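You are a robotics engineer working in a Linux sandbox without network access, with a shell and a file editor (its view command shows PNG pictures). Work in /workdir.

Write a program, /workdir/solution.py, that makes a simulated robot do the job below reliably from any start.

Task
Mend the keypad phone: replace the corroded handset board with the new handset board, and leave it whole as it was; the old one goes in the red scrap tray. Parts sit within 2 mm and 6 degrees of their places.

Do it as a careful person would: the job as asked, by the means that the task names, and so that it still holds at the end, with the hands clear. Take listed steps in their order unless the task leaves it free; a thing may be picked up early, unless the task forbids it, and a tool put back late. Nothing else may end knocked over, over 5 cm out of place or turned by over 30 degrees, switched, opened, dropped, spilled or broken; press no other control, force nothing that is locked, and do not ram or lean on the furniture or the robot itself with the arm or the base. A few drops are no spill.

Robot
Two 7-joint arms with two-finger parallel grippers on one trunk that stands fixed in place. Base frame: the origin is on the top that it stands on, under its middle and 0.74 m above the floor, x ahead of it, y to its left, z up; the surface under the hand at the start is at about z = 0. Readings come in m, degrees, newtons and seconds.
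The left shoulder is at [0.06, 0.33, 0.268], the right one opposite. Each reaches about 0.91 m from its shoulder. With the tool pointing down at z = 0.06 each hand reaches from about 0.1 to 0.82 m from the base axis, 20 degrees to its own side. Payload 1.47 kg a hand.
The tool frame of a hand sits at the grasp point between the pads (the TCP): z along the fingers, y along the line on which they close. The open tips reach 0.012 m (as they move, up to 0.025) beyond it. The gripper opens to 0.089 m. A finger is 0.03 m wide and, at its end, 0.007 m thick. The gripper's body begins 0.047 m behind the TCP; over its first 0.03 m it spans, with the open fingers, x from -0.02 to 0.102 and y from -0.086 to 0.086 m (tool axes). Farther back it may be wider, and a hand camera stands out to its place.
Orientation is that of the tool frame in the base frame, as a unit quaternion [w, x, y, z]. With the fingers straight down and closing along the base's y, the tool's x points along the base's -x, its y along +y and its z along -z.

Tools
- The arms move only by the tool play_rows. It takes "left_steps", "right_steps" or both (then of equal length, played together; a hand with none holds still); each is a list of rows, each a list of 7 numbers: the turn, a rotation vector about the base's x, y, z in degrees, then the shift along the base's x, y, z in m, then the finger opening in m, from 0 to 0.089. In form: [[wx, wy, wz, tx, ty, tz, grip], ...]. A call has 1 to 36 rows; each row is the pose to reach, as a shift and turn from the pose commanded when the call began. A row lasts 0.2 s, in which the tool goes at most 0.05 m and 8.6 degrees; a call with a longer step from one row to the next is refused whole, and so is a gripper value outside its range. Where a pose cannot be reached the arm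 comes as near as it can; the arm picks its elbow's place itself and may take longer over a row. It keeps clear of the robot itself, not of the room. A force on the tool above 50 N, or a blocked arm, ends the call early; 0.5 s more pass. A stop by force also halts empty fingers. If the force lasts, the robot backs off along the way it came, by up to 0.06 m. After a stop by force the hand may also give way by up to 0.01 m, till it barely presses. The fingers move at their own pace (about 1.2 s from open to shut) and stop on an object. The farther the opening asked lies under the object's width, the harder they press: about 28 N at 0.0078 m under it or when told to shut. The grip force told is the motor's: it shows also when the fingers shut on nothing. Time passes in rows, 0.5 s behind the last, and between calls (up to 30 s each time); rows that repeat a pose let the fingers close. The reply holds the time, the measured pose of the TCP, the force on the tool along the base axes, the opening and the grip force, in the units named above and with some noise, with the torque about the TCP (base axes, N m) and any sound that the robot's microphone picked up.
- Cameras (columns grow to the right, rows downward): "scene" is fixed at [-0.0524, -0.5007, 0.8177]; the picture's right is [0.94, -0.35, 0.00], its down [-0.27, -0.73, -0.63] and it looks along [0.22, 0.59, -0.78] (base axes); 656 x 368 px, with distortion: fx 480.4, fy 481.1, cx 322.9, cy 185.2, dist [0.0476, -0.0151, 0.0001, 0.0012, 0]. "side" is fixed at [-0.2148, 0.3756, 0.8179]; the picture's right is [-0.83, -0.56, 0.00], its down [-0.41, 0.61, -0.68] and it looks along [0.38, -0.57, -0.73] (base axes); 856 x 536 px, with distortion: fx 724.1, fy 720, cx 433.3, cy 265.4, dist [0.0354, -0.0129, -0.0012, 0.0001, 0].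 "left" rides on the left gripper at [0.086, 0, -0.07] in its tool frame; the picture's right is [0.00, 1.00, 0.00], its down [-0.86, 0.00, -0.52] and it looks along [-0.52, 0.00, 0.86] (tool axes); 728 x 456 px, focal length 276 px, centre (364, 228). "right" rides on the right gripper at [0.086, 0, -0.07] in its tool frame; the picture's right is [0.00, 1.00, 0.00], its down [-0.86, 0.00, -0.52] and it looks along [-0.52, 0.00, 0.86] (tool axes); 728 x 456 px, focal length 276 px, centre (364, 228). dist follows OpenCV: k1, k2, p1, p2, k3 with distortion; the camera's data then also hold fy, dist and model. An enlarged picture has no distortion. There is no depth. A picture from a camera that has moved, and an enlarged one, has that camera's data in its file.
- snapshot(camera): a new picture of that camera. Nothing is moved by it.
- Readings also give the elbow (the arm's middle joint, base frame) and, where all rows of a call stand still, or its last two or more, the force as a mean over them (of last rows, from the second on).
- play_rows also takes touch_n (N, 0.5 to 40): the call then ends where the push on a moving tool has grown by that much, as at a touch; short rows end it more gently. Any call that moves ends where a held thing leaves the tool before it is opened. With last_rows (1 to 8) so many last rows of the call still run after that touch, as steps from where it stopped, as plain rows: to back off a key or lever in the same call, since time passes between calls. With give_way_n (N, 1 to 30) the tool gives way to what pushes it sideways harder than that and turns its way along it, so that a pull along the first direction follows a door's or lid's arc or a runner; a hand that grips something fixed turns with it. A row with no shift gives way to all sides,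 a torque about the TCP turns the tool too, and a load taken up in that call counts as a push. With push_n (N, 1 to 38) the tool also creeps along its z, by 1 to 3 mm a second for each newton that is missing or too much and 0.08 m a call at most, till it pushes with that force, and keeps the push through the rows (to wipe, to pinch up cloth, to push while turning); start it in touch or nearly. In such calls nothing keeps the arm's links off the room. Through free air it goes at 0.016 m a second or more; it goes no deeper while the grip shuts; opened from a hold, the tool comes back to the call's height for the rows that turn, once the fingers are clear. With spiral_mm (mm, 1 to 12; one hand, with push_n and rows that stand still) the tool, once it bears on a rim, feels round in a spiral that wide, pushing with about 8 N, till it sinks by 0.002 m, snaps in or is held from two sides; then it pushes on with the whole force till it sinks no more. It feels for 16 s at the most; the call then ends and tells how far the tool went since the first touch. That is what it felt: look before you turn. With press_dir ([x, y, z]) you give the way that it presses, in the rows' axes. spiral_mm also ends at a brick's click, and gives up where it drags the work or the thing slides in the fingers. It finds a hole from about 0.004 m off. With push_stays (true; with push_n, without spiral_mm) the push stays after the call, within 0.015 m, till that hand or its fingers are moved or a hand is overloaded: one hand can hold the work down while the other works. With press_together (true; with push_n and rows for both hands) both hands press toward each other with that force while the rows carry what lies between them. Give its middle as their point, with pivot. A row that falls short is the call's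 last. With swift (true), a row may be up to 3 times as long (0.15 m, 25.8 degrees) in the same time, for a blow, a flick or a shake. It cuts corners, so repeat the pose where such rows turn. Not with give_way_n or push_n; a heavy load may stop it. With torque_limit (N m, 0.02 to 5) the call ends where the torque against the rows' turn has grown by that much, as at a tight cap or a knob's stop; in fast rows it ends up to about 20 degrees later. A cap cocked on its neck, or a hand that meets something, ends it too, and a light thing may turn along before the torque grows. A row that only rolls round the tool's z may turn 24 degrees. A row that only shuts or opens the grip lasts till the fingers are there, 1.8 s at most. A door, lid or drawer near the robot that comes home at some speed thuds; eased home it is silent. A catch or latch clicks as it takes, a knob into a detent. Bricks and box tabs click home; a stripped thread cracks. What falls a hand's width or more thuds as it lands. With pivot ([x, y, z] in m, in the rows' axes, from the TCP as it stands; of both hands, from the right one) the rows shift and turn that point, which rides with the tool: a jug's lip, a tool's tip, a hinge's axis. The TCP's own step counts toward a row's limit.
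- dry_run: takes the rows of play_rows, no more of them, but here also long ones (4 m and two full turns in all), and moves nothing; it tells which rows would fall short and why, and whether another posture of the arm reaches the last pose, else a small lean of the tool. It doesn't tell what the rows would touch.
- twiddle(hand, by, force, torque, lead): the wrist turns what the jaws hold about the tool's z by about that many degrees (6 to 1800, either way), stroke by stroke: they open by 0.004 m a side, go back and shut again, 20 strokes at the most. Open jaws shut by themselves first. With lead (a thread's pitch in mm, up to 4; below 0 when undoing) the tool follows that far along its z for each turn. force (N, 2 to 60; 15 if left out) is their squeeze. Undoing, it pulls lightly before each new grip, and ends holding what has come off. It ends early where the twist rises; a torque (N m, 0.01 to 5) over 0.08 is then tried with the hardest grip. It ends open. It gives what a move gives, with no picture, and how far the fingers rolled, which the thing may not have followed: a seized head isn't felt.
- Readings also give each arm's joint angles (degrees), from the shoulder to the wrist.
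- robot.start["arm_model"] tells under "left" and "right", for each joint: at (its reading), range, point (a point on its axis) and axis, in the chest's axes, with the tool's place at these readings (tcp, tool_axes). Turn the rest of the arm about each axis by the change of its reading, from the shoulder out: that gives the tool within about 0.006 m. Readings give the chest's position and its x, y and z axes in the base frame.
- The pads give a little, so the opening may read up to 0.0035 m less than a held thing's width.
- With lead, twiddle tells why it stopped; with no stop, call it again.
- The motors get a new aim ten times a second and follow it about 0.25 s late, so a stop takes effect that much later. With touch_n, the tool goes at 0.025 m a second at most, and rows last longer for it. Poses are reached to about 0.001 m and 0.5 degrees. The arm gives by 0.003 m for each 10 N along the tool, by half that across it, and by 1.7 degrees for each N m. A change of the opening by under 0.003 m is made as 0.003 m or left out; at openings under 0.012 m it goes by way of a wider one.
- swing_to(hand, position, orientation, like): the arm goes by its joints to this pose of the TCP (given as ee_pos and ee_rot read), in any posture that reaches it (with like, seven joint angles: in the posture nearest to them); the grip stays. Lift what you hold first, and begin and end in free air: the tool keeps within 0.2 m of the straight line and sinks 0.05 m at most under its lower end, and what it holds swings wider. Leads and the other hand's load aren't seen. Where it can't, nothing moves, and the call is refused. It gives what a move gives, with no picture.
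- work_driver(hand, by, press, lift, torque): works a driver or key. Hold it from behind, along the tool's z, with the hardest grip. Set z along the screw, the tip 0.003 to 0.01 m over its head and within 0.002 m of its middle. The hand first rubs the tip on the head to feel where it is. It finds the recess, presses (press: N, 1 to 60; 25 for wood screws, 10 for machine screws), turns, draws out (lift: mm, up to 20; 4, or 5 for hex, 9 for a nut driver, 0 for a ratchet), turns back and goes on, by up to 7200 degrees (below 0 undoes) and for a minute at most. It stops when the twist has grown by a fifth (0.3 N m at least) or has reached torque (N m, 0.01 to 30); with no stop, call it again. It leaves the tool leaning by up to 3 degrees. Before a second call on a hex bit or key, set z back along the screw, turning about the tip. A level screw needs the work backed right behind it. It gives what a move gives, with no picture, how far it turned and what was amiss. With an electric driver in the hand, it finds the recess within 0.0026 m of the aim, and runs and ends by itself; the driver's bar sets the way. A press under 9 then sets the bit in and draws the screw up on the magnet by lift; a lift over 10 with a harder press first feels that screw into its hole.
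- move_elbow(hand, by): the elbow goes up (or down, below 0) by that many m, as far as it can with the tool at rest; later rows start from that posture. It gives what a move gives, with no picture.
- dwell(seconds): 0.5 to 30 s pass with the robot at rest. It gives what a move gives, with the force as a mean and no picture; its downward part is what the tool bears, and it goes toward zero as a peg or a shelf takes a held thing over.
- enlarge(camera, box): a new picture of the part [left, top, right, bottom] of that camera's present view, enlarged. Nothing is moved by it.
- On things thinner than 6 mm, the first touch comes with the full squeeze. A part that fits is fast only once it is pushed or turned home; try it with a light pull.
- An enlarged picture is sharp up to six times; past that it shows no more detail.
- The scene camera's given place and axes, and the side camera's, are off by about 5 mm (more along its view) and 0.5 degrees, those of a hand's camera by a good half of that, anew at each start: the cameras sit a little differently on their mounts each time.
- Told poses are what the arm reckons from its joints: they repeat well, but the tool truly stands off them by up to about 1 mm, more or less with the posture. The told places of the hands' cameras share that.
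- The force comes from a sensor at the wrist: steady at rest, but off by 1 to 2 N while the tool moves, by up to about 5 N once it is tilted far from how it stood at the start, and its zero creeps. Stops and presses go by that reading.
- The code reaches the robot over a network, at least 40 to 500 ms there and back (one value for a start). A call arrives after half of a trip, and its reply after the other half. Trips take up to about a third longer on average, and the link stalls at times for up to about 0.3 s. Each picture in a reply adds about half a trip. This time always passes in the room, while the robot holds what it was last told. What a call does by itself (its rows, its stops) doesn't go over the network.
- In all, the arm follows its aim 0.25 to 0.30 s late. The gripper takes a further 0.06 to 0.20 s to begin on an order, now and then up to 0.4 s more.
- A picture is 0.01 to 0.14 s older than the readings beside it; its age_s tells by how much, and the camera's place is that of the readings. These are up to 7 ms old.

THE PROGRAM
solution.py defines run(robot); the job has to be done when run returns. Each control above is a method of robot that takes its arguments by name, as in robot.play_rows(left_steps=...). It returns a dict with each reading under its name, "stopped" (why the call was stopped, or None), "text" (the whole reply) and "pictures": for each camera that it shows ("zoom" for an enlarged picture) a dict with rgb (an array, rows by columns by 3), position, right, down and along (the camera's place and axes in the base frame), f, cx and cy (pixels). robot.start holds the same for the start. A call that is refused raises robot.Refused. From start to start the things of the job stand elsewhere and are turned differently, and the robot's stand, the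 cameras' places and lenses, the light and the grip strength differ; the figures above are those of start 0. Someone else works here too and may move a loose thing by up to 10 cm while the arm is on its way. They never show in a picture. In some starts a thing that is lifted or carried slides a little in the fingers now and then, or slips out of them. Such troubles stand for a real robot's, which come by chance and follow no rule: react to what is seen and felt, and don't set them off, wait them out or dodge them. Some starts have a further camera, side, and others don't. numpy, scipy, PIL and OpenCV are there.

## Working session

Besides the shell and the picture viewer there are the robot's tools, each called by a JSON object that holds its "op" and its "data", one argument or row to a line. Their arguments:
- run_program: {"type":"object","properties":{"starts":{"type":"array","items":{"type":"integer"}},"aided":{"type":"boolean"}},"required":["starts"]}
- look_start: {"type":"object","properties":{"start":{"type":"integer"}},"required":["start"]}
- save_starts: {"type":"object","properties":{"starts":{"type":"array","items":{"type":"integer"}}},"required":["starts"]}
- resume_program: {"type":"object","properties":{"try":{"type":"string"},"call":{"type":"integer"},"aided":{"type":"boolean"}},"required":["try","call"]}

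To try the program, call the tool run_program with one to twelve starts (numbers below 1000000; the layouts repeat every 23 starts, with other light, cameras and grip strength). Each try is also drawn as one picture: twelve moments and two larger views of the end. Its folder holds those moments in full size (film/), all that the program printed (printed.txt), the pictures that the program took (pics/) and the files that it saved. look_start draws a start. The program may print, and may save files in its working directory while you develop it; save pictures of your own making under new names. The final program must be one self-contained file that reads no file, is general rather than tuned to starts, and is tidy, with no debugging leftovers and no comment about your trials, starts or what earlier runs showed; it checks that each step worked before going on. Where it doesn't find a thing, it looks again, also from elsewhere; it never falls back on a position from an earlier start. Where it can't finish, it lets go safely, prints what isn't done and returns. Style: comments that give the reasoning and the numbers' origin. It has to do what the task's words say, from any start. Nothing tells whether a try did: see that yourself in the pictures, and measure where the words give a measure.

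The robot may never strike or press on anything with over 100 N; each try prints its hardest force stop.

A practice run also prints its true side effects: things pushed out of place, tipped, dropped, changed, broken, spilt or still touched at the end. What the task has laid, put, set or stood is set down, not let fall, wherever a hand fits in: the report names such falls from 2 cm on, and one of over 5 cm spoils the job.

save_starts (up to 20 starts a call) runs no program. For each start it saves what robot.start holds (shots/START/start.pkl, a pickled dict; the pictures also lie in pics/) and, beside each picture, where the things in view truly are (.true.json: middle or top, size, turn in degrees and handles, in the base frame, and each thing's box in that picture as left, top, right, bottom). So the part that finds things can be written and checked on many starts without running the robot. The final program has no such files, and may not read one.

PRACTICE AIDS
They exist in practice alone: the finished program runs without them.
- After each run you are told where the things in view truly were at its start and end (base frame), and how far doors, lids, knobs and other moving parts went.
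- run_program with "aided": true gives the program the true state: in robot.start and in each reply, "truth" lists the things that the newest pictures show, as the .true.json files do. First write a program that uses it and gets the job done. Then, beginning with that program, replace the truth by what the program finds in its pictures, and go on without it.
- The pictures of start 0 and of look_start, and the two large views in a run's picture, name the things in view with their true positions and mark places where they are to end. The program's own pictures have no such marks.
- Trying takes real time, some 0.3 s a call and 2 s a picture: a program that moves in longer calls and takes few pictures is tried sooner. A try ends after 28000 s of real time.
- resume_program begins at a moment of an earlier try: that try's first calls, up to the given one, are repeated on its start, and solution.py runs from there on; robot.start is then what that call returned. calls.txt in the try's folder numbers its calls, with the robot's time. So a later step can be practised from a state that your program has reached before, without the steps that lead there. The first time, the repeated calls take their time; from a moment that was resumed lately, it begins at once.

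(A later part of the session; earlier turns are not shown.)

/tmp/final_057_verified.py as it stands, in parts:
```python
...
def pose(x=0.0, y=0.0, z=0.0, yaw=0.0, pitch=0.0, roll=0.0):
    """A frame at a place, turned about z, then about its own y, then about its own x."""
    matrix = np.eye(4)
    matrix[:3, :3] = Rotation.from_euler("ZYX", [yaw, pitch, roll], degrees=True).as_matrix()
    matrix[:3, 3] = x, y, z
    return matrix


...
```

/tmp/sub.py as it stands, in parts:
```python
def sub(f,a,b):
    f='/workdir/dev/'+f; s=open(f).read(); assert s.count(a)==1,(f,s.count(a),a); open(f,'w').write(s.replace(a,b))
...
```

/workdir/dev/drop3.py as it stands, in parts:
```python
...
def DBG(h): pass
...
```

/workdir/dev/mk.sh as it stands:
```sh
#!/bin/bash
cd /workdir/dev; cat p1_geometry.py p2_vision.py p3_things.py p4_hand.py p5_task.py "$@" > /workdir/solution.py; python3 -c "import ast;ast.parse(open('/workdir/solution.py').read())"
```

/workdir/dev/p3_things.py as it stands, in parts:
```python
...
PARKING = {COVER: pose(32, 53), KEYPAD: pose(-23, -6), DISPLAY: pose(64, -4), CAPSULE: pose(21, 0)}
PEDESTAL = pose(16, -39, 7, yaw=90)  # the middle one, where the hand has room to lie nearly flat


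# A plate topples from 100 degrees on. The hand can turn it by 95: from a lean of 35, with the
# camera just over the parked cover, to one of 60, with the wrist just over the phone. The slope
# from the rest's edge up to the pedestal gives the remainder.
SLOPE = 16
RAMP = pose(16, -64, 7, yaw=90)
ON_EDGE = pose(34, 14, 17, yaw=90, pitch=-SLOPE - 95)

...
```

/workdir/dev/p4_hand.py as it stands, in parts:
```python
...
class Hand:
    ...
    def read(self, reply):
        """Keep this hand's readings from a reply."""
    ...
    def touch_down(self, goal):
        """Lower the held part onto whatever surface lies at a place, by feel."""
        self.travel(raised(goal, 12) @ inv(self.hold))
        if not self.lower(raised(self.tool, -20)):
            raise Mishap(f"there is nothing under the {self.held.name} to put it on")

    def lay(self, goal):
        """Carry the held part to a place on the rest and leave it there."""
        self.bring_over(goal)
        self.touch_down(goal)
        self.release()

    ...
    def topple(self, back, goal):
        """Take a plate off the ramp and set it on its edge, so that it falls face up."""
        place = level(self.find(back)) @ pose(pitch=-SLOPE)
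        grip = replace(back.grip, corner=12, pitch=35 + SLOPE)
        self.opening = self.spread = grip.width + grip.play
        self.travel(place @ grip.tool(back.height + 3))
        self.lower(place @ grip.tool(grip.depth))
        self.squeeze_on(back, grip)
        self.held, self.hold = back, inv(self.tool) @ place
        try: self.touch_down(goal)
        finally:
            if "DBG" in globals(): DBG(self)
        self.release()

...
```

```bash
cd /workdir; cat dev/p5_task.py; cat dev/drop3.py; cat dev/dbg.py; for d in runs/063_*; do echo == $d; grep -n -i "grip\|overturn\|turn" $d/printed.txt | head -20; done
```

```text
# --------------------------------------------------------------------------------- the job
# Each step first looks whether its aim is reached, and acts if not. It is repeated until the
# look says so: that checks each action, and mends what has slipped or been moved meanwhile.

TRIES = 10   # of one step
UPRIGHT = 4  # a capsule on its side that faces the camera seems face up, but leaning by 8 or more


class Repair:
    """The steps of the job, and what has been seen of the things so far."""

    def __init__(self, robot):
        self.places, self.seats = {}, {}  # where things are, and where parts belong in the phone
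        self.left, self.right = (Hand(robot, side, self.places) for side in ("left", "right"))
        self.hand = None  # the one at work
        self.rolling = cycle(ROLLING)  # so that each new try takes another

    def steps(self):
        """What is to be done, by which hand, and how."""
        return [
            *((f"take off the {part.name}", self.right, partial(self.lay_aside, part))
              for part in (COVER, KEYPAD, DISPLAY, CAPSULE)),
            ("scrap the corroded board", self.left, self.scrap),
            ("fit the new board", self.left, partial(self.fit, NEW_BOARD)),
            *((f"put back the {part.name}", self.right, partial(self.fit, part))
              for part in (CAPSULE, DISPLAY, KEYPAD)),
            ("click the front cover on", self.right, self.close),
        ]

    def change_to(self, hand):
        """Only one arm has room over the mat."""
        if hand is not self.hand:
            for idle in [self.hand] if self.hand else [self.left, self.right]:
                idle.park()
            self.hand = hand
            hand.enter()
        if not hand.calibrated:
            hand.calibrate()

    def persist(self, step):
        """Repeat a step until it sees its aim reached."""
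        for _ in range(TRIES):
            try:
                if step():
                    return
            except Mishap as mishap:
                print(f"Trying again: {mishap}.")
                self.hand.let_go()
        raise Stuck("several tries did not do it")

    def find(self, part):
        """Find a part. One that has slipped and overturned is first turned face up."""
        with suppress(Stuck):
            if tilt(self.hand.find(part)) < UPRIGHT or part is not CAPSULE:
                return self.places[part]
        if part is CAPSULE:
            self.persist(self.roll_capsule)
        elif part in BACKS:
            with suppress(Stuck):  # its back is lost too if it falls face up on the way
                self.turn_over(part)
        return self.hand.find(part)

    def turn_over(self, part):
        """Bring a plate that lies face down to the ramp on the rest, and topple it from there."""
        hand, back = self.hand, BACKS[part]
        rest = hand.find(REST)
        self.places[back] = self.places[part]
        hand.find(back)
        self.take(back)
        self.places[part] = rest @ RAMP  # should it slip again, the next search starts there
        hand.lay(rest @ RAMP)
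        hand.topple(back, rest @ ON_EDGE)

    def roll_capsule(self):
        """Give the capsule a quarter turn on the rest, unless it shows its face or is not found."""
        hand, last = self.hand, self.places[CAPSULE]
        seen = hand.inspect(CAPSULE, last)
        if seen is not None and tilt(seen) < UPRIGHT:
            return True
        stand = hand.find(REST) @ PEDESTAL
        spot = hand.find_overturned(last) if seen is None else hand.overturned_at(seen)
        if spot is None:
            return True
        free = norm(shift_between(spot, stand)) < 15
        hand.roll(facing(spot, heading(stand)), ROLLING[0] if free else next(self.rolling), stand)
        return False

    def find_seat(self, part, likely, doubt):
        """Find a part that is to come off. If it is still in place, that shows its seat best."""
        self.places.setdefault(part, likely)
        place = facing(self.find(part), heading(likely))
        self.seats.setdefault(part, place if lies_at(part, place, likely, doubt, doubt) else likely)

    def fenced_in(self, part):
        """Whether a part was last seen in its seat, or at most on the fence round it."""
        return part in self.seats and lies_at(part, self.places[part], self.seats[part], 1.5, 1.6)

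    def take(self, part):
        """Pick up a part that has just been found; among the fences only its own grip is safe."""
        others = [part.grip] * TRIES if self.fenced_in(part) else part.makeshifts()
        self.hand.pick(part, [part.grip, *others])

    def lay_aside(self, part):
        """Have a part lie flat at its place on the rest."""
        hand = self.hand
        goal = hand.find(REST) @ PARKING[part]
        if part is COVER:
            self.seats.setdefault(COVER, hand.find(COVER))
        else:
            self.find_seat(part, self.seats[COVER] @ INSIDE[part], 1.2)
        if lies_at(part, self.places[part], goal, 10, 12) and tilt(self.places[part]) < 5:
            return True
        if part is CAPSULE and self.fenced_in(part):
            # The fence leaves the pads only its top 2 mm, too poor a hold for a long way. In
            # the display's empty bay they reach down to its foot.
            hand.shunt(part, self.seats[DISPLAY])
            self.find(part)
        self.take(part)
        hand.lay(goal)
        return False

    def scrap(self):
        """Have the corroded board lie on the floor of the tray."""
        hand = self.hand
        tray = hand.find(TRAY)
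        self.find_seat(OLD_BOARD, self.seats[COVER], 6)  # the two arms may differ by 3 mm
        self.seats[NEW_BOARD] = self.seats[OLD_BOARD]
        # Outside the tray it would be over 60 mm aside, and on its rim 21 mm above.
        if lies_at(OLD_BOARD, self.places[OLD_BOARD], tray, 40, 15):
            return True
        self.take(OLD_BOARD)
        hand.bring_over(tray)
        tray = hand.look(TRAY_END, tray, expected=False)
        if tray is not None:
            hand.touch_down(level(tray))
            tray = hand.look(TRAY_END, tray, expected=False)
        if tray is None:
            # The search needs a free view, and the phone is where the board is easiest to take.
            print("The tray has been moved; the board waits in the phone.")
            hand.seat(self.seats[OLD_BOARD])
        hand.release()
        return False

    def put_in(self, part):
        """Carry a part that has just been found to its seat."""
        self.take(part)
        self.hand.seat(self.seats[part])
        self.hand.release()

    def fit(self, part):
        """Have a part lie down in its seat."""
        if lies_at(part, self.find(part), self.seats[part], 1.5, 1):  # a fence is 1.5 high
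            return True
        if part in INSIDE:
            # The board has some play in the shell, and its fences go with it. Heights are
            # seen less well, so the seat's is the mean of the two measures.
            board = self.hand.inspect(NEW_BOARD, self.places[NEW_BOARD])
            if board is not None:  # else parts hide too much of it
                seat = level(board) @ OVER_BOARD @ INSIDE[part]
                self.seats[part] = raised(seat, shift_between(seat, self.seats[part])[2] / 2)
            self.hand.find(part)
        self.put_in(part)
        return False

    def close(self):
        """Lay the cover on, where it stands 1.3 mm high on its catches, and press it home."""
        hand, seat = self.hand, self.seats[COVER]
        place = hand.find(COVER)
        if lies_at(COVER, place, seat, 1.5, 2.4):
            for force in (24, 30, 36):  # a push fit takes up to 30 N
                # The fingers bear on the bar between the windows, ahead of the keys.
                snapped = hand.press(place @ pose(12, 0, COVER.height), force)
                place = hand.find(COVER)
                if lies_at(COVER, place, seat, 1.5, 0.9 if snapped else 0.5):
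                    return True
        if norm(shift_between(place, seat)) < 130:
            # It lies askew or has fallen short of the rest, or something under it is amiss.
            self.persist(partial(self.lay_aside, COVER))
        for part in INSIDE:  # a last look at what it will hide
            self.persist(partial(self.fit, part))
        hand.find(COVER)
        self.put_in(COVER)
        return False


def run(robot):
    """Do the steps in order; whatever happens, end with the hands empty and clear."""
    repair = Repair(robot)
    steps = repair.steps()
    try:
        while steps:
            _, hand, step = steps[0]
            repair.change_to(hand)
            repair.persist(step)
            steps.pop(0)
    except (Stuck, Mishap, robot.Refused) as trouble:
        print(f"Stopped: {trouble}. Not done: {'; '.join(step[0] for step in steps)}.")
    if repair.hand:
        with suppress(Stuck, Mishap, robot.Refused):
            repair.hand.let_go()
            repair.hand.park()

# ======================= development only: let flat parts go over the phone's edge
def DBG(h): pass
_rng = [None]; _drops = {}; _shot = [0]
_bring = Hand.bring_over
def bring_over(self, goal):
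    part = self.held
    if part in BACKS and not _drops.get(part) and goal[1, 3] > 100:
        _drops[part] = 1
        B = BACKS[part]; rest = self.places[REST]; x = self.tool[0, 3]
        self.lay(rest @ RAMP @ pose(yaw=-90))
        seen = self.find(part); self.find = lambda t: seen @ pose(yaw=90)
        self.topple(B, rest @ ON_EDGE); del self.find
        self.places[B] = rest @ pose(34, 0, 0, yaw=90); self.find(B); self.pick(B, [B.grip, *B.makeshifts()])
        y = _rng[0].choice([_rng[0].uniform(28, 75), _rng[0].uniform(5, 150)])
        self.travel(clear(pose(x + _rng[0].uniform(-8, 8), y, 20, yaw=90 + _rng[0].uniform(-20, 20)) @ inv(self.hold)))
        self.places[part] = self.tool @ self.hold @ pose(yaw=-90); del self.places[B]
        self.held = None; self.set_jaws(self.width + 12)
        log("DROP", part.name, un(self.tool))
        back = self.tool
        self.overlook(pose(np.clip(back[0, 3] - 10, 150, 280), y, 140) @ DOWN)
        v = self.view(carry(pose(back[0, 3], y, 10), [(x, y, 0) for x in (-60, 60) for y in (-70, 70)]))
        cv2.imwrite("drop_%s.jpg" % part.name, v.rgb[:, :, ::-1].astype(np.uint8))
        self.travel(back)
        raise Mishap(f"the {part.name} was let go on purpose")
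    return _bring(self, goal)
Hand.bring_over = bring_over
def run(robot):
    _rng[0] = np.random.default_rng(int(robot.start["pictures"]["scene"]["rgb"].sum()) % 100000)
    repair = Repair(robot)
    for name, hand, step in repair.steps()[:3]:
        try:
            repair.change_to(hand); repair.persist(step); log("RESULT ok", name)
        except (Stuck, Mishap, robot.Refused) as t:
            print("RESULT FAIL", name, t)
            try: repair.hand.let_go()
            except Exception: pass
            break
        except Exception:
            log(traceback.format_exc()); builtins.print(traceback.format_exc()[-400:]); break
    log("END", _clock[0])
import builtins
def print(*a):
    log("PRINT", *a)
    if "RESULT" in a[0]: builtins.print(*a)

# ======================= development only
import pickle, traceback
_log = open("log.txt", "w"); _n = [0]; _clock = [0]
def log(*a): _log.write(" ".join(str(x) for x in a) + "\n"); _log.flush()
def un(T):
    if T is None: return "None"
    a = Rotation.from_matrix(T[:3, :3]).as_euler("ZYX", degrees=True)
    return "(%.2f %.2f %.2f|%.2f %.2f %.2f)" % (*T[:3, 3], *a)
def _fmt(a):
    if isinstance(a, Grip): return "G(t%d c%.0f p%d w%.0f a%.0f)" % (a.turn, a.corner, a.pitch, a.width, a.aside)
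    return a.name if isinstance(a, Thing) else un(a) if isinstance(a, np.ndarray) and a.shape == (4, 4) else ("%.2f" % a if isinstance(a, float) else str(a))
_print = print
def print(*a): _print(*a); log("PRINT", *a)
_read = Hand.read
def read(self, reply):
    _read(self, reply); _clock[0] = reply["clock"]; s = self.side
    _n[0] += reply is not self.robot.start
    extra = [l for l in reply["text"].split("\n") if not l.startswith(("left_", "right_", "clock", "chest", "stopped")) and "joints allow" not in l and l.strip()]
    self.F = reply[s + "_contact_force"]; self.J = reply[s + "_joint angles"]
    log("      #%d t%.0f" % (_n[0], reply["clock"]), s[0], un(self.tool @ DOWN), "F", self.F, "w%.1f" % self.width, self.squeeze, (reply.get("stopped") or "")[:90], *(extra if reply is not self.robot.start else []), "J", np.rint(self.J).astype(int).tolist())
Hand.read = read
_init = View.__init__
def init(self, picture, e):
    _init(self, picture, e); _n[0] += 1; self.n = _n[0]; self.best = []; View.last = self
    name = "v%03d" % _n[0]
    cv2.imwrite(name + ".jpg", picture["rgb"][:, :, ::-1], [1, 95])
    pickle.dump(({k: v for k, v in picture.items() if k != "rgb"}, e), open(name + ".pkl", "wb"))
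View.__init__ = init
_fit = View.fit
def fit(self, *a, **k):
    r = _fit(self, *a, **k); self.best.append(round(float(r[1]), 2)); return r
View.fit = fit
def _wrap(name):
    f = getattr(Hand, name)
    def g(self, *a, **k):
        if name not in ("look", "measure_hold"): log("  " if name in ("settle", "lower", "inspect") else "", ">", name, *map(_fmt, a), k or "")
        r = f(self, *a, **k)
        if name == "look": log("    look v%03d" % View.last.n, a[0].name, un(r), "q", max(View.last.best), len(View.last.best))
        if name == "measure_hold": log("    grip", un(inv(self.hold) @ DOWN))
        if name == "calibrate": log("    cal v%03d" % View.last.n, un(self.mount_error), un(self.mount), View.last.best)
        if name == "overturned_at": log("    spot v%03d" % View.last.n, un(r))
        if name == "swing": log("    J", self.J)
        return r
    setattr(Hand, name, g)
for _name in "look measure_hold calibrate find clasp seat touch_down bring_over release settle lower let_go swing press roll overturned_at shunt topple".split(): _wrap(_name)
_misfit = misfit
def misfit(*a):
    r = _misfit(*a); log("    misfit %.2f %.2f" % r); return r
_run = run
def run(robot):
    try: _run(robot)
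    except Exception: log(traceback.format_exc()); _print(traceback.format_exc()[-400:])
    log("END", _clock[0])
== runs/063_start10
== runs/063_start11
== runs/063_start12
== runs/063_start13
== runs/063_start8
== runs/063_start9
```

```bash
cd /workdir; for d in runs/063_*; do echo == $d; grep -n "PRINT\|> topple\|DROP\|> find\|> clasp" $d/log.txt | cut -c1-150 | awk '/topple/{f=1} f' | grep -A8 "topple" | grep -v "^--" | head -48; done | head -150
```

```text
== runs/063_start10
120: > topple overturned keypad (218.02 199.33 23.16|-89.94 -69.00 180.00) 
134: > find overturned keypad 
142: > clasp overturned keypad (218.98 179.64 6.63|89.04 0.00 0.00) G(t0 c15 p0 w46 a0) 
162:DROP keypad (165.00 106.10 65.50|95.27 -0.01 -179.84)
165:PRINT Trying again: the keypad was let go on purpose.
170: > find cream rest 
174: > find keypad 
185: > find cream rest 
189: > find overturned keypad 
230: > topple overturned keypad (218.15 199.02 23.05|-89.97 -69.00 180.00) 
231: > find overturned keypad 
242:PRINT Trying again: the overturned keypad slipped out of the fingers.
247: > find cream rest 
251: > find keypad 
274: > find cream rest 
278: > find overturned keypad 
283: > clasp overturned keypad (201.80 125.65 12.75|88.97 -21.93 0.27) G(t0 c15 p0 w46 a0) 
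310: > topple overturned keypad (218.45 199.03 23.15|-89.97 -69.00 180.00) 
311: > find overturned keypad 
328: > find keypad 
344: > clasp keypad (217.33 184.30 6.80|0.48 0.00 0.00) G(t0 c15 p0 w33 a0) 
371: > find cream rest 
375: > find keypad 
382: > find cream rest 
386: > find display 
394: > clasp display (210.74 0.35 26.98|0.09 0.00 0.00) G(t0 c10 p7 w36 a0) 
427: > topple overturned display (218.19 199.18 23.12|-89.96 -69.00 180.00) 
441: > find overturned display 
446: > clasp overturned display (219.25 182.63 6.43|90.17 0.00 0.00) G(t0 c15 p0 w43 a0) 
465:DROP display (205.00 68.30 66.10|74.72 -0.76 -179.57)
468:PRINT Trying again: the display was let go on purpose.
473: > find cream rest 
477: > find display 
526: > find cream rest 
530: > find overturned display 
568: > topple overturned display (218.26 199.33 23.22|-89.98 -69.00 180.00) 
569: > find overturned display 
586: > find display 
600: > clasp display (216.79 182.80 6.99|0.96 0.00 0.00) G(t0 c10 p7 w36 a0) 
606:PRINT Trying another grip: the fingers do not get down round the display.
615: > clasp display (216.54 182.01 7.05|0.81 0.00 0.00) G(t0 c0 p12 w36 a0) 
622:PRINT Trying another grip: the fingers do not get down round the display.
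631: > clasp display (216.61 182.14 7.13|0.81 0.00 0.00) G(t0 c0 p-12 w36 a0) 
637:PRINT Trying another grip: the fingers do not get down round the display.
== runs/063_start11
117: > topple overturned keypad (219.28 198.53 22.61|-90.20 -69.00 180.00) 
131: > find overturned keypad 
136: > clasp overturned keypad (219.78 181.00 6.02|90.29 0.00 0.00) G(t0 c15 p0 w46 a0) 
158:DROP keypad (156.50 34.10 65.30|103.32 -0.41 -179.97)
161:PRINT Trying again: the keypad was let go on purpose.
166: > find cream rest 
170: > find keypad 
193: > find cream rest 
197: > find overturned keypad 
296: > topple overturned keypad (219.59 199.08 22.95|-90.21 -69.00 -180.00) 
297: > find overturned keypad 
314: > find keypad 
328: > clasp keypad (219.69 180.18 6.82|0.32 0.00 0.00) G(t0 c15 p0 w33 a0) 
335:PRINT Trying another grip: the fingers do not get down round the keypad.
344: > clasp keypad (219.60 180.48 6.68|0.33 0.00 0.00) G(t0 c0 p12 w33 a0) 
353:PRINT Trying another grip: the fingers do not get down round the keypad.
362: > clasp keypad (219.40 180.40 6.73|0.30 0.00 0.00) G(t0 c0 p-12 w33 a0) 
391: > find cream rest 
447: > topple overturned display (219.22 198.92 22.71|-90.27 -69.00 -180.00) 
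461: > find overturned display 
466: > clasp overturned display (220.90 181.07 5.97|89.80 0.00 0.00) G(t0 c15 p0 w43 a0) 
484:DROP display (213.30 72.30 66.10|93.08 0.24 -179.91)
487:PRINT Trying again: the display was let go on purpose.
492: > find cream rest 
496: > find display 
545: > find cream rest 
549: > find overturned display 
589: > topple overturned display (219.14 198.87 22.47|-90.23 -69.00 -180.00) 
590: > find overturned display 
607: > find display 
621: > clasp display (219.18 183.37 6.88|-0.46 0.00 0.00) G(t0 c10 p7 w36 a0) 
626:PRINT Trying another grip: the fingers do not get down round the display.
635: > clasp display (218.97 182.96 6.66|-0.52 0.00 0.00) G(t0 c0 p12 w36 a0) 
643:PRINT Trying another grip: the fingers do not get down round the display.
652: > clasp display (218.92 181.84 6.50|-0.77 0.00 0.00) G(t0 c0 p-12 w36 a0) 
680: > find cream rest 
== runs/063_start12
115: > topple overturned keypad (218.98 199.77 22.88|-89.94 -69.00 180.00) 
129: > find overturned keypad 
134: > clasp overturned keypad (217.96 182.69 6.65|89.87 0.00 0.00) G(t0 c15 p0 w46 a0) 
153:DROP keypad (169.70 67.90 66.30|103.65 0.37 -179.71)
156:PRINT Trying again: the keypad was let go on purpose.
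161: > find cream rest 
165: > find keypad 
204: > find cream rest 
208: > find overturned keypad 
250: > topple overturned keypad (219.13 199.85 23.17|-89.93 -69.00 180.00) 
251: > find overturned keypad 
271: > find keypad 
285: > clasp keypad (218.81 182.09 6.92|-0.23 0.00 0.00) G(t0 c15 p0 w33 a0) 
292:PRINT Trying another grip: the fingers do not get down round the keypad.
301: > clasp keypad (218.89 182.38 7.33|-0.22 0.00 0.00) G(t0 c0 p12 w33 a0) 
307:PRINT Trying another grip: the fingers do not get down round the keypad.
316: > clasp keypad (218.89 182.02 7.05|-0.22 0.00 0.00) G(t0 c0 p-12 w33 a0) 
345: > find cream rest 
398: > topple overturned display (218.86 199.83 22.93|-89.95 -69.00 -180.00) 
412: > find overturned display 
417: > clasp overturned display (217.10 183.68 5.99|90.20 0.00 0.00) G(t0 c15 p0 w43 a0) 
423:PRINT Trying another grip: the fingers do not get down round the overturned display.
432: > clasp overturned display (217.07 183.62 5.97|90.19 0.00 0.00) G(t0 c0 p12 w43 a0) 
438:PRINT Trying another grip: the fingers do not get down round the overturned display.
447: > clasp overturned display (216.88 183.72 6.04|90.21 0.00 0.00) G(t0 c0 p-12 w43 a0) 
467:DROP display (205.80 123.00 65.50|92.07 -12.42 179.69)
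470:PRINT Trying again: the display was let go on purpose.
589: > topple overturned display (218.81 199.67 23.04|-89.98 -69.00 180.00) 
590: > find overturned display 
607: > find display 
621: > clasp display (218.75 184.61 7.20|0.08 0.00 0.00) G(t0 c10 p7 w36 a0) 
629:PRINT Trying another grip: the fingers do not get down round the display.
638: > clasp display (218.86 184.37 7.18|0.03 0.00 0.00) G(t0 c0 p12 w36 a0) 
665: > find cream rest 
669: > find display 
== runs/063_start13
115: > topple overturned keypad (219.65 198.98 22.81|-90.12 -69.00 180.00) 
129: > find overturned keypad 
134: > clasp overturned keypad (219.08 181.53 6.37|89.42 0.00 0.00) G(t0 c15 p0 w46 a0) 
153:DROP keypad (161.90 52.50 65.20|91.95 -0.40 179.91)
156:PRINT Trying again: the keypad was let go on purpose.
161: > find cream rest 
165: > find keypad 
200: > find cream rest 
204: > find overturned keypad 
241: > topple overturned keypad (219.42 199.28 22.42|-90.41 -69.00 -180.00) 
242: > find overturned keypad 
262: > find keypad 
276: > clasp keypad (218.03 180.50 6.62|179.21 0.00 0.00) G(t0 c15 p0 w33 a0) 
283:PRINT Trying another grip: the fingers do not get down round the keypad.
292: > clasp keypad (218.09 180.36 6.53|179.26 0.00 0.00) G(t0 c0 p12 w33 a0) 
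298:PRINT Trying another grip: the fingers do not get down round the keypad.
307: > clasp keypad (217.79 180.41 6.66|179.25 0.00 0.00) G(t0 c0 p-12 w33 a0) 
315:PRINT Trying another grip: the fingers do not get down round the keypad.
474: > topple overturned display (219.30 199.68 22.78|-90.41 -69.00 -180.00) 
488: > find overturned display 
493: > clasp overturned display (218.03 182.62 5.70|89.24 0.00 0.00) G(t0 c15 p0 w43 a0) 
500:PRINT Trying another grip: the fingers do not get down round the overturned display.
509: > clasp overturned display (218.39 182.25 5.96|89.19 0.00 0.00) G(t0 c0 p12 w43 a0) 
515:PRINT Trying another grip: the fingers do not get down round the overturned display.
524: > clasp overturned display (218.39 182.10 5.86|89.18 0.00 0.00) G(t0 c0 p-12 w43 a0) 
543:DROP display (219.10 63.10 65.70|76.21 -12.54 179.80)
546:PRINT Trying again: the display was let go on purpose.
681: > topple overturned display (219.42 199.74 22.94|-90.38 -69.00 -180.00) 
682: > find overturned display 
699: > find display 
713: > clasp display (219.77 184.55 6.46|-1.14 0.00 0.00) G(t0 c10 p7 w36 a0) 
```

```bash
cd /workdir/dev; cat /tmp/sub.py; python3 - <<'E'
exec(open('/tmp/sub.py').read())
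sub('p4_hand.py','''        try: self.touch_down(goal)
        finally:
            if "DBG" in globals(): DBG(self)
''','''        self.touch_down(goal)
''')
sub('p3_things.py','''where the hand has room to lie nearly flat


# A plate''','''where the hand has room to lie nearly flat

# A plate''')
sub('p3_things.py','''# from the rest's edge up to the pedestal gives the remainder.
''','''# from the rest's edge up to the pedestal gives the remainder. It falls 17 mm toward the phone,
# to midway between the pedestal and the cover.
''')
sub('p3_things.py','ON_EDGE = pose(34, 14, 17,','ON_EDGE = pose(34, 17.5, 17,')
E
awk 'length>100{print FILENAME": "FNR}' p*.py; cat drop.py; cat r1.sh; ./mk.sh dbg.py drop3.py
```

```text
def sub(f,a,b):
    f='/workdir/dev/'+f; s=open(f).read(); assert s.count(a)==1,(f,s.count(a),a); open(f,'w').write(s.replace(a,b))
def between(f,a,b,new):
    f='/workdir/dev/'+f; s=open(f).read(); i=s.index(a); j=s.index(b,i); open(f,'w').write(s[:i]+new+s[j:])

# ======================= development only: let parts go in mid-carry, to see how they land
import os, time
_rng = [None]; _drops = {}; _shot = [0]
_bring = Hand.bring_over
def bring_over(self, goal):
    part = self.held
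    target = clear(goal @ inv(self.hold))
    dist = norm(shift_between(self.tool, target))
    key = part, goal[1, 3] > 100
    if dist > 40 and _drops.get(key, 0) < NDROP and part in PARTS:
        _drops[key] = _drops.get(key, 0) + 1
        start = self.tool; shift, turn = shift_between(start, target), turn_between(start, target)
        count = int(max(dist / 25, norm(turn) / 7)) + 1
        k = _rng[0].integers(0, max(1, int(count * 0.7)))
        ph = _rng[0].uniform(0, 1)
        rows = [[*(turn * min(1, (i + ph) / count)), *(shift * min(1, (i + ph) / count) / 1000), (self.width + 12 if i >= k else self.opening) / 1000] for i in range(min(count, k + 5))]
        self.read(self.robot.play_rows(**{f"{self.side}_steps": np.array(rows).tolist()}))
        at = moved(start, shift * min(1, (k + 1) / count))
        self.held = None; self.opening = 89
        log("DROP", part.name, un(at))
        back = self.tool
        self.travel(pose(np.clip(at[0, 3] - 10, 150, 280), at[1, 3], 140) @ DOWN)
        v = self.view(carry(pose(*at[:2, 3], 10), [(x, y, 0) for x in (-60, 60) for y in (-70, 70)]))
        _shot[0] += 1
        cv2.imwrite("drop%02d_%s.jpg" % (_shot[0], part.name.split()[-1]), v.rgb[:, :, ::-1].astype(np.uint8))
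        self.travel(back)
        self.places[part] = self.tool @ self.hold
        raise Mishap(f"the {part.name} was let go on purpose")
    return _bring(self, goal)
Hand.bring_over = bring_over
def run(robot):
    _rng[0] = np.random.default_rng(int(robot.start["pictures"]["scene"]["rgb"].sum()) % 100000)
    repair = Repair(robot)
    for name, hand, step in repair.steps()[:NSTEP]:
        try:
            repair.change_to(hand); repair.persist(step); log("RESULT ok", name)
        except (Stuck, Mishap, robot.Refused) as t:
            print("RESULT FAIL", name, t)
            try: repair.hand.let_go()
            except Exception: pass
            break
        except Exception:
            log(traceback.format_exc()); _print(traceback.format_exc()[-400:]); break
    log("END", _clock[0])
NDROP, NSTEP, PARTS = 2, 1, [COVER]
_print = lambda *a: None
import builtins
def print(*a):
    log("PRINT", *a)
    if "RESULT" in a[0]: builtins.print(*a)
#!/bin/bash
cd /workdir; c=$(grep " cal v" runs/$1/log.txt | head -1 | sed 's/.*cal v[0-9]* //; s/\[.*//'); sed "s/@CAL@/$c/; s/@NEAR@/$2/" dev/r1.py > dev/r1_.py; dev/mk.sh dbg.py res.py r1_.py
```

{"op": "run_program", "data": {
  "starts": [14,15,16,17]
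}}

```text
start 14: the program ran to its end; ended at 2548 s after 1070 calls; force stops 0; side effects: none; picture: runs/064_start14/film.png
truly, at the start (base frame, m): new handset board middle [0.116, -0.129, 0.015], turned -89.0 degrees; keypad middle [0.163, 0.0, 0.031], turned -90.0 degrees; small display middle [0.211, 0.0, 0.029], turned -90.0 degrees; front cover middle [0.19, 0.0, 0.029], turned -90.0 degrees; scrap top [0.31, -0.042, 0.006], turned -86.0 degrees; leaflet middle [0.483, 0.1, 0.133], turned -92.0 degrees; red scrap tray middle [0.31, -0.042, 0.015], turned -86.0 degrees; cream cover rest middle [0.185, 0.185, 0.008], turned -90.0 degrees; purple board rest middle [0.117, -0.167, 0.008], turned -89.0 degrees; washer middle [0.247, -0.447, 0.015], turned -90.0 degrees
truly, at the end (base frame, m): new handset board middle [0.116, -0.129, 0.015], turned -89.0 degrees; keypad middle [0.161, 0.18, 0.01], turned -90.0 degrees; small display middle [0.25, 0.181, 0.009], turned -90.0 degrees; receiver capsule middle [0.24, 0.0, 0.029], turned -90.0 degrees; front cover middle [0.217, 0.238, 0.01], turned -90.0 degrees; corroded handset board middle [0.19, 0.0, 0.027], turned -90.0 degrees; scrap top [0.31, -0.042, 0.006], turned -86.0 degrees; cream cover rest middle [0.185, 0.185, 0.008], turned -90.0 degrees; red scrap tray middle [0.31, -0.042, 0.015], turned -86.0 degrees; leaflet middle [0.483, 0.1, 0.133], turned -92.0 degrees; mended orange phone middle [0.15, 0.465, 0.008], turned -90.0 degrees; brown return box right front ear middle [0.271, 0.631, 0.002], turned to -0.0 degrees (shut 90.0, open 0.0); purple board rest middle [0.117, -0.167, 0.008], turned -89.0 degrees; brown return box inner wall middle [0.15, 0.577,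 0.002], turned to -0.0 degrees (shut 90.0, open 0.0); brown return box front wall middle [0.15, 0.633, 0.002], turned to -0.0 degrees (shut 90.0, open 0.0); leaflet middle [0.469, 0.8, 0.133], turned -90.0 degrees
truly, parts that move: brown return box right front ear turns from 90 (shut) to 0 (open) degrees: -0 at the start, -0 to -0 on the way, -0 at the end; brown return box inner wall turns from 90 (shut) to 0 (open) degrees: -0 at the start, -0 to -0 on the way, -0 at the end; brown return box front wall turns from 90 (shut) to 0 (open) degrees: -0 at the start, -0 to -0 on the way, -0 at the end; brown return box right side turns from 90 (shut) to 0 (open) degrees: 0 at the start, 0 to 0 on the way, 0 at the end; brown return box wall top turns from 90 (shut) to 0 (open) degrees: -0 at the start, -0 to -0 on the way, -0 at the end

start 15: the program ran to its end; ended at 1168 s after 639 calls; force stops 0; side effects: none; picture: runs/064_start15/film.png
truly, at the start (base frame, m): new handset board middle [0.08, -0.133, 0.015], turned -95.0 degrees; keypad middle [0.163, 0.0, 0.031], turned -90.0 degrees; small display middle [0.211, 0.0, 0.029], turned -90.0 degrees; front cover middle [0.19, 0.0, 0.029], turned -90.0 degrees; scrap top [0.266, -0.225, 0.006], turned -97.0 degrees; leaflet middle [0.489, 0.012, 0.133], turned -96.0 degrees; cream cover rest middle [0.185, 0.185, 0.008], turned -90.0 degrees; leaflet middle [0.469, -0.74, 0.133], turned -90.0 degrees; clamp jaw middle [0.18, -0.451, 0.015], turned -90.0 degrees; red scrap tray middle [0.266, -0.225, 0.015], turned -97.0 degrees; grey clamp rest middle [0.185, -0.515, 0.008], turned -90.0 degrees
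truly, at the end (base frame, m): new handset board middle [0.08, -0.133, 0.015], turned -95.0 degrees; keypad middle [0.164, 0.181, 0.01], turned -90.0 degrees; small display middle [0.25, 0.18, 0.009], turned -90.0 degrees; receiver capsule middle [0.239, 0.0, 0.029], turned -90.0 degrees; front cover middle [0.217, 0.238, 0.01], turned -90.0 degrees; corroded handset board middle [0.19, 0.0, 0.027], turned -90.0 degrees; scrap top [0.266, -0.225, 0.006], turned -97.0 degrees; cream cover rest middle [0.185, 0.185, 0.008], turned -90.0 degrees; leaflet middle [0.489, 0.012, 0.133], turned -96.0 degrees; mended orange phone middle [0.15, 0.465, 0.008], turned -90.0 degrees; purple board rest middle [0.076, -0.171, 0.008], turned -95.0 degrees; red scrap tray middle [0.266, -0.225, 0.015], turned -97.0 degrees; leaflet middle [0.469, 0.8, 0.133], turned -90.0 degrees
truly, parts that move: brown return box inner wall turns from 90 (shut) to 0 (open) degrees: -0 at the start, -0 to -0 on the way, -0 at the end; brown return box wall top turns from 90 (shut) to 0 (open) degrees: -0 at the start, -0 to -0 on the way, -0 at the end; brown return box front wall turns from 90 (shut) to 0 (open) degrees: -0 at the start, -0 to -0 on the way, -0 at the end

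start 16: the program ran to its end; ended at 703 s after 358 calls; force stops 0; side effects: none; picture: runs/064_start16/film.png
truly, at the start (base frame, m): new handset board middle [0.056, -0.118, 0.015], turned -86.0 degrees; keypad middle [0.163, 0.0, 0.031], turned -90.0 degrees; small display middle [0.211, 0.0, 0.029], turned -90.0 degrees; front cover middle [0.19, 0.0, 0.029], turned -90.0 degrees; scrap top [0.24, -0.193, 0.006], turned -91.0 degrees; leaflet middle [0.462, -0.091, 0.133], turned -90.0 degrees; red scrap tray middle [0.24, -0.193, 0.015], turned -91.0 degrees; cream cover rest middle [0.185, 0.185, 0.008], turned -90.0 degrees; washer middle [0.247, -0.447, 0.015], turned -90.0 degrees; washer middle [0.247, -0.492, 0.015], turned -90.0 degrees; clamp jaw middle [0.18, -0.451, 0.015], turned -90.0 degrees
truly, at the end (base frame, m): new handset board middle [0.056, -0.118, 0.015], turned -86.0 degrees; keypad middle [0.163, 0.179, 0.01], turned -90.0 degrees; small display middle [0.249, 0.182, 0.009], turned -90.0 degrees; receiver capsule middle [0.239, 0.0, 0.029], turned -90.0 degrees; front cover middle [0.217, 0.238, 0.01], turned -90.0 degrees; corroded handset board middle [0.19, 0.0, 0.027], turned -90.0 degrees; scrap top [0.24, -0.193, 0.006], turned -91.0 degrees; cream cover rest middle [0.185, 0.185, 0.008], turned -90.0 degrees; mended orange phone middle [0.15, 0.465, 0.008], turned -90.0 degrees; leaflet middle [0.462, -0.091, 0.133], turned -90.0 degrees; red scrap tray middle [0.24, -0.193, 0.015], turned -91.0 degrees; purple board rest middle [0.058, -0.156, 0.008], turned -86.0 degrees; brown return box inner wall middle [0.15, 0.577, 0.002], turned to -0.0 degrees (shut 90.0, open 0.0); brown return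 box front wall middle [0.15, 0.632, 0.002], turned to -0.0 degrees (shut 90.0, open 0.0); leaflet middle [0.469, 0.8, 0.133], turned -90.0 degrees
truly, parts that move: brown return box inner wall turns from 90 (shut) to 0 (open) degrees: -0 at the start, -0 to -0 on the way, -0 at the end; brown return box front wall turns from 90 (shut) to 0 (open) degrees: -0 at the start, -0 to -0 on the way, -0 at the end; brown return box left front ear turns from 90 (shut) to 0 (open) degrees: -0 at the start, -0 to -0 on the way, -0 at the end; brown return box wall top turns from 90 (shut) to 0 (open) degrees: -0 at the start, -0 to -0 on the way, -0 at the end

start 17: the program ran to its end; ended at 825 s after 419 calls; force stops 0; side effects: none; picture: runs/064_start17/film.png
truly, at the start (base frame, m): new handset board middle [0.111, -0.131, 0.015], turned -110.0 degrees; keypad middle [0.163, 0.0, 0.031], turned -90.0 degrees; small display middle [0.211, 0.0, 0.029], turned -90.0 degrees; front cover middle [0.19, 0.0, 0.029], turned -90.0 degrees; scrap top [0.268, -0.158, 0.006], turned -108.0 degrees; leaflet middle [0.467, 0.001, 0.133], turned -85.0 degrees; red scrap tray middle [0.268, -0.158, 0.015], turned -108.0 degrees; cream cover rest middle [0.185, 0.185, 0.008], turned -90.0 degrees; washer middle [0.247, -0.447, 0.015], turned -90.0 degrees; washer middle [0.247, -0.492, 0.015], turned -90.0 degrees; clamp jaw middle [0.18, -0.451, 0.015], turned -90.0 degrees; purple board rest middle [0.098, -0.167, 0.008], turned -110.0 degrees; thumb nut middle [0.247, -0.56, 0.014], turned -90.0 degrees; grey clamp rest middle [0.185, -0.515, 0.008], turned -90.0 degrees
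truly, at the end (base frame, m): new handset board middle [0.111, -0.131, 0.015], turned -110.0 degrees; keypad middle [0.163, 0.183, 0.01], turned -90.0 degrees; small display middle [0.249, 0.182, 0.009], turned -90.0 degrees; receiver capsule middle [0.239, 0.0, 0.029], turned -90.0 degrees; front cover middle [0.217, 0.239, 0.01], turned -90.0 degrees; corroded handset board middle [0.19, 0.0, 0.027], turned -90.0 degrees; scrap top [0.268, -0.158, 0.006], turned -108.0 degrees; cream cover rest middle [0.185, 0.185, 0.008], turned -90.0 degrees; leaflet middle [0.467, 0.001, 0.133], turned -85.0 degrees; mended orange phone middle [0.15, 0.465, 0.008], turned -90.0 degrees; red scrap tray middle [0.268, -0.158, 0.015], turned -108.0 degrees; brown return box right front ear middle [0.271, 0.631, 0.002], turned to -0.0 degrees (shut 90.0, open 0.0); purple board rest middle [0.098, -0.167, 0.008], turned -110.0 degrees; brown return box inner wall middle [0.15, 0.577, 0.002], turned to -0.0 degrees (shut 90.0, open 0.0); brown return box wall top middle [0.15, 0.605, 0.002], turned to -0.0 degrees (shut 90.0, open 0.0); brown return box front wall middle [0.15, 0.632, 0.002], turned to -0.0 degrees (shut 90.0, open 0.0)
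truly, parts that move: brown return box right front ear turns from 90 (shut) to 0 (open) degrees: -0 at the start, -0 to -0 on the way, -0 at the end; brown return box inner wall turns from 90 (shut) to 0 (open) degrees: -0 at the start, -0 to -0 on the way, -0 at the end; brown return box wall top turns from 90 (shut) to 0 (open) degrees: -0 at the start, -0 to -0 on the way, -0 at the end; brown return box front wall turns from 90 (shut) to 0 (open) degrees: -0 at the start, -0 to -0 on the way, -0 at the end; brown return box right side turns from 90 (shut) to 0 (open) degrees: 0 at the start, 0 to 0 on the way, 0 at the end
```

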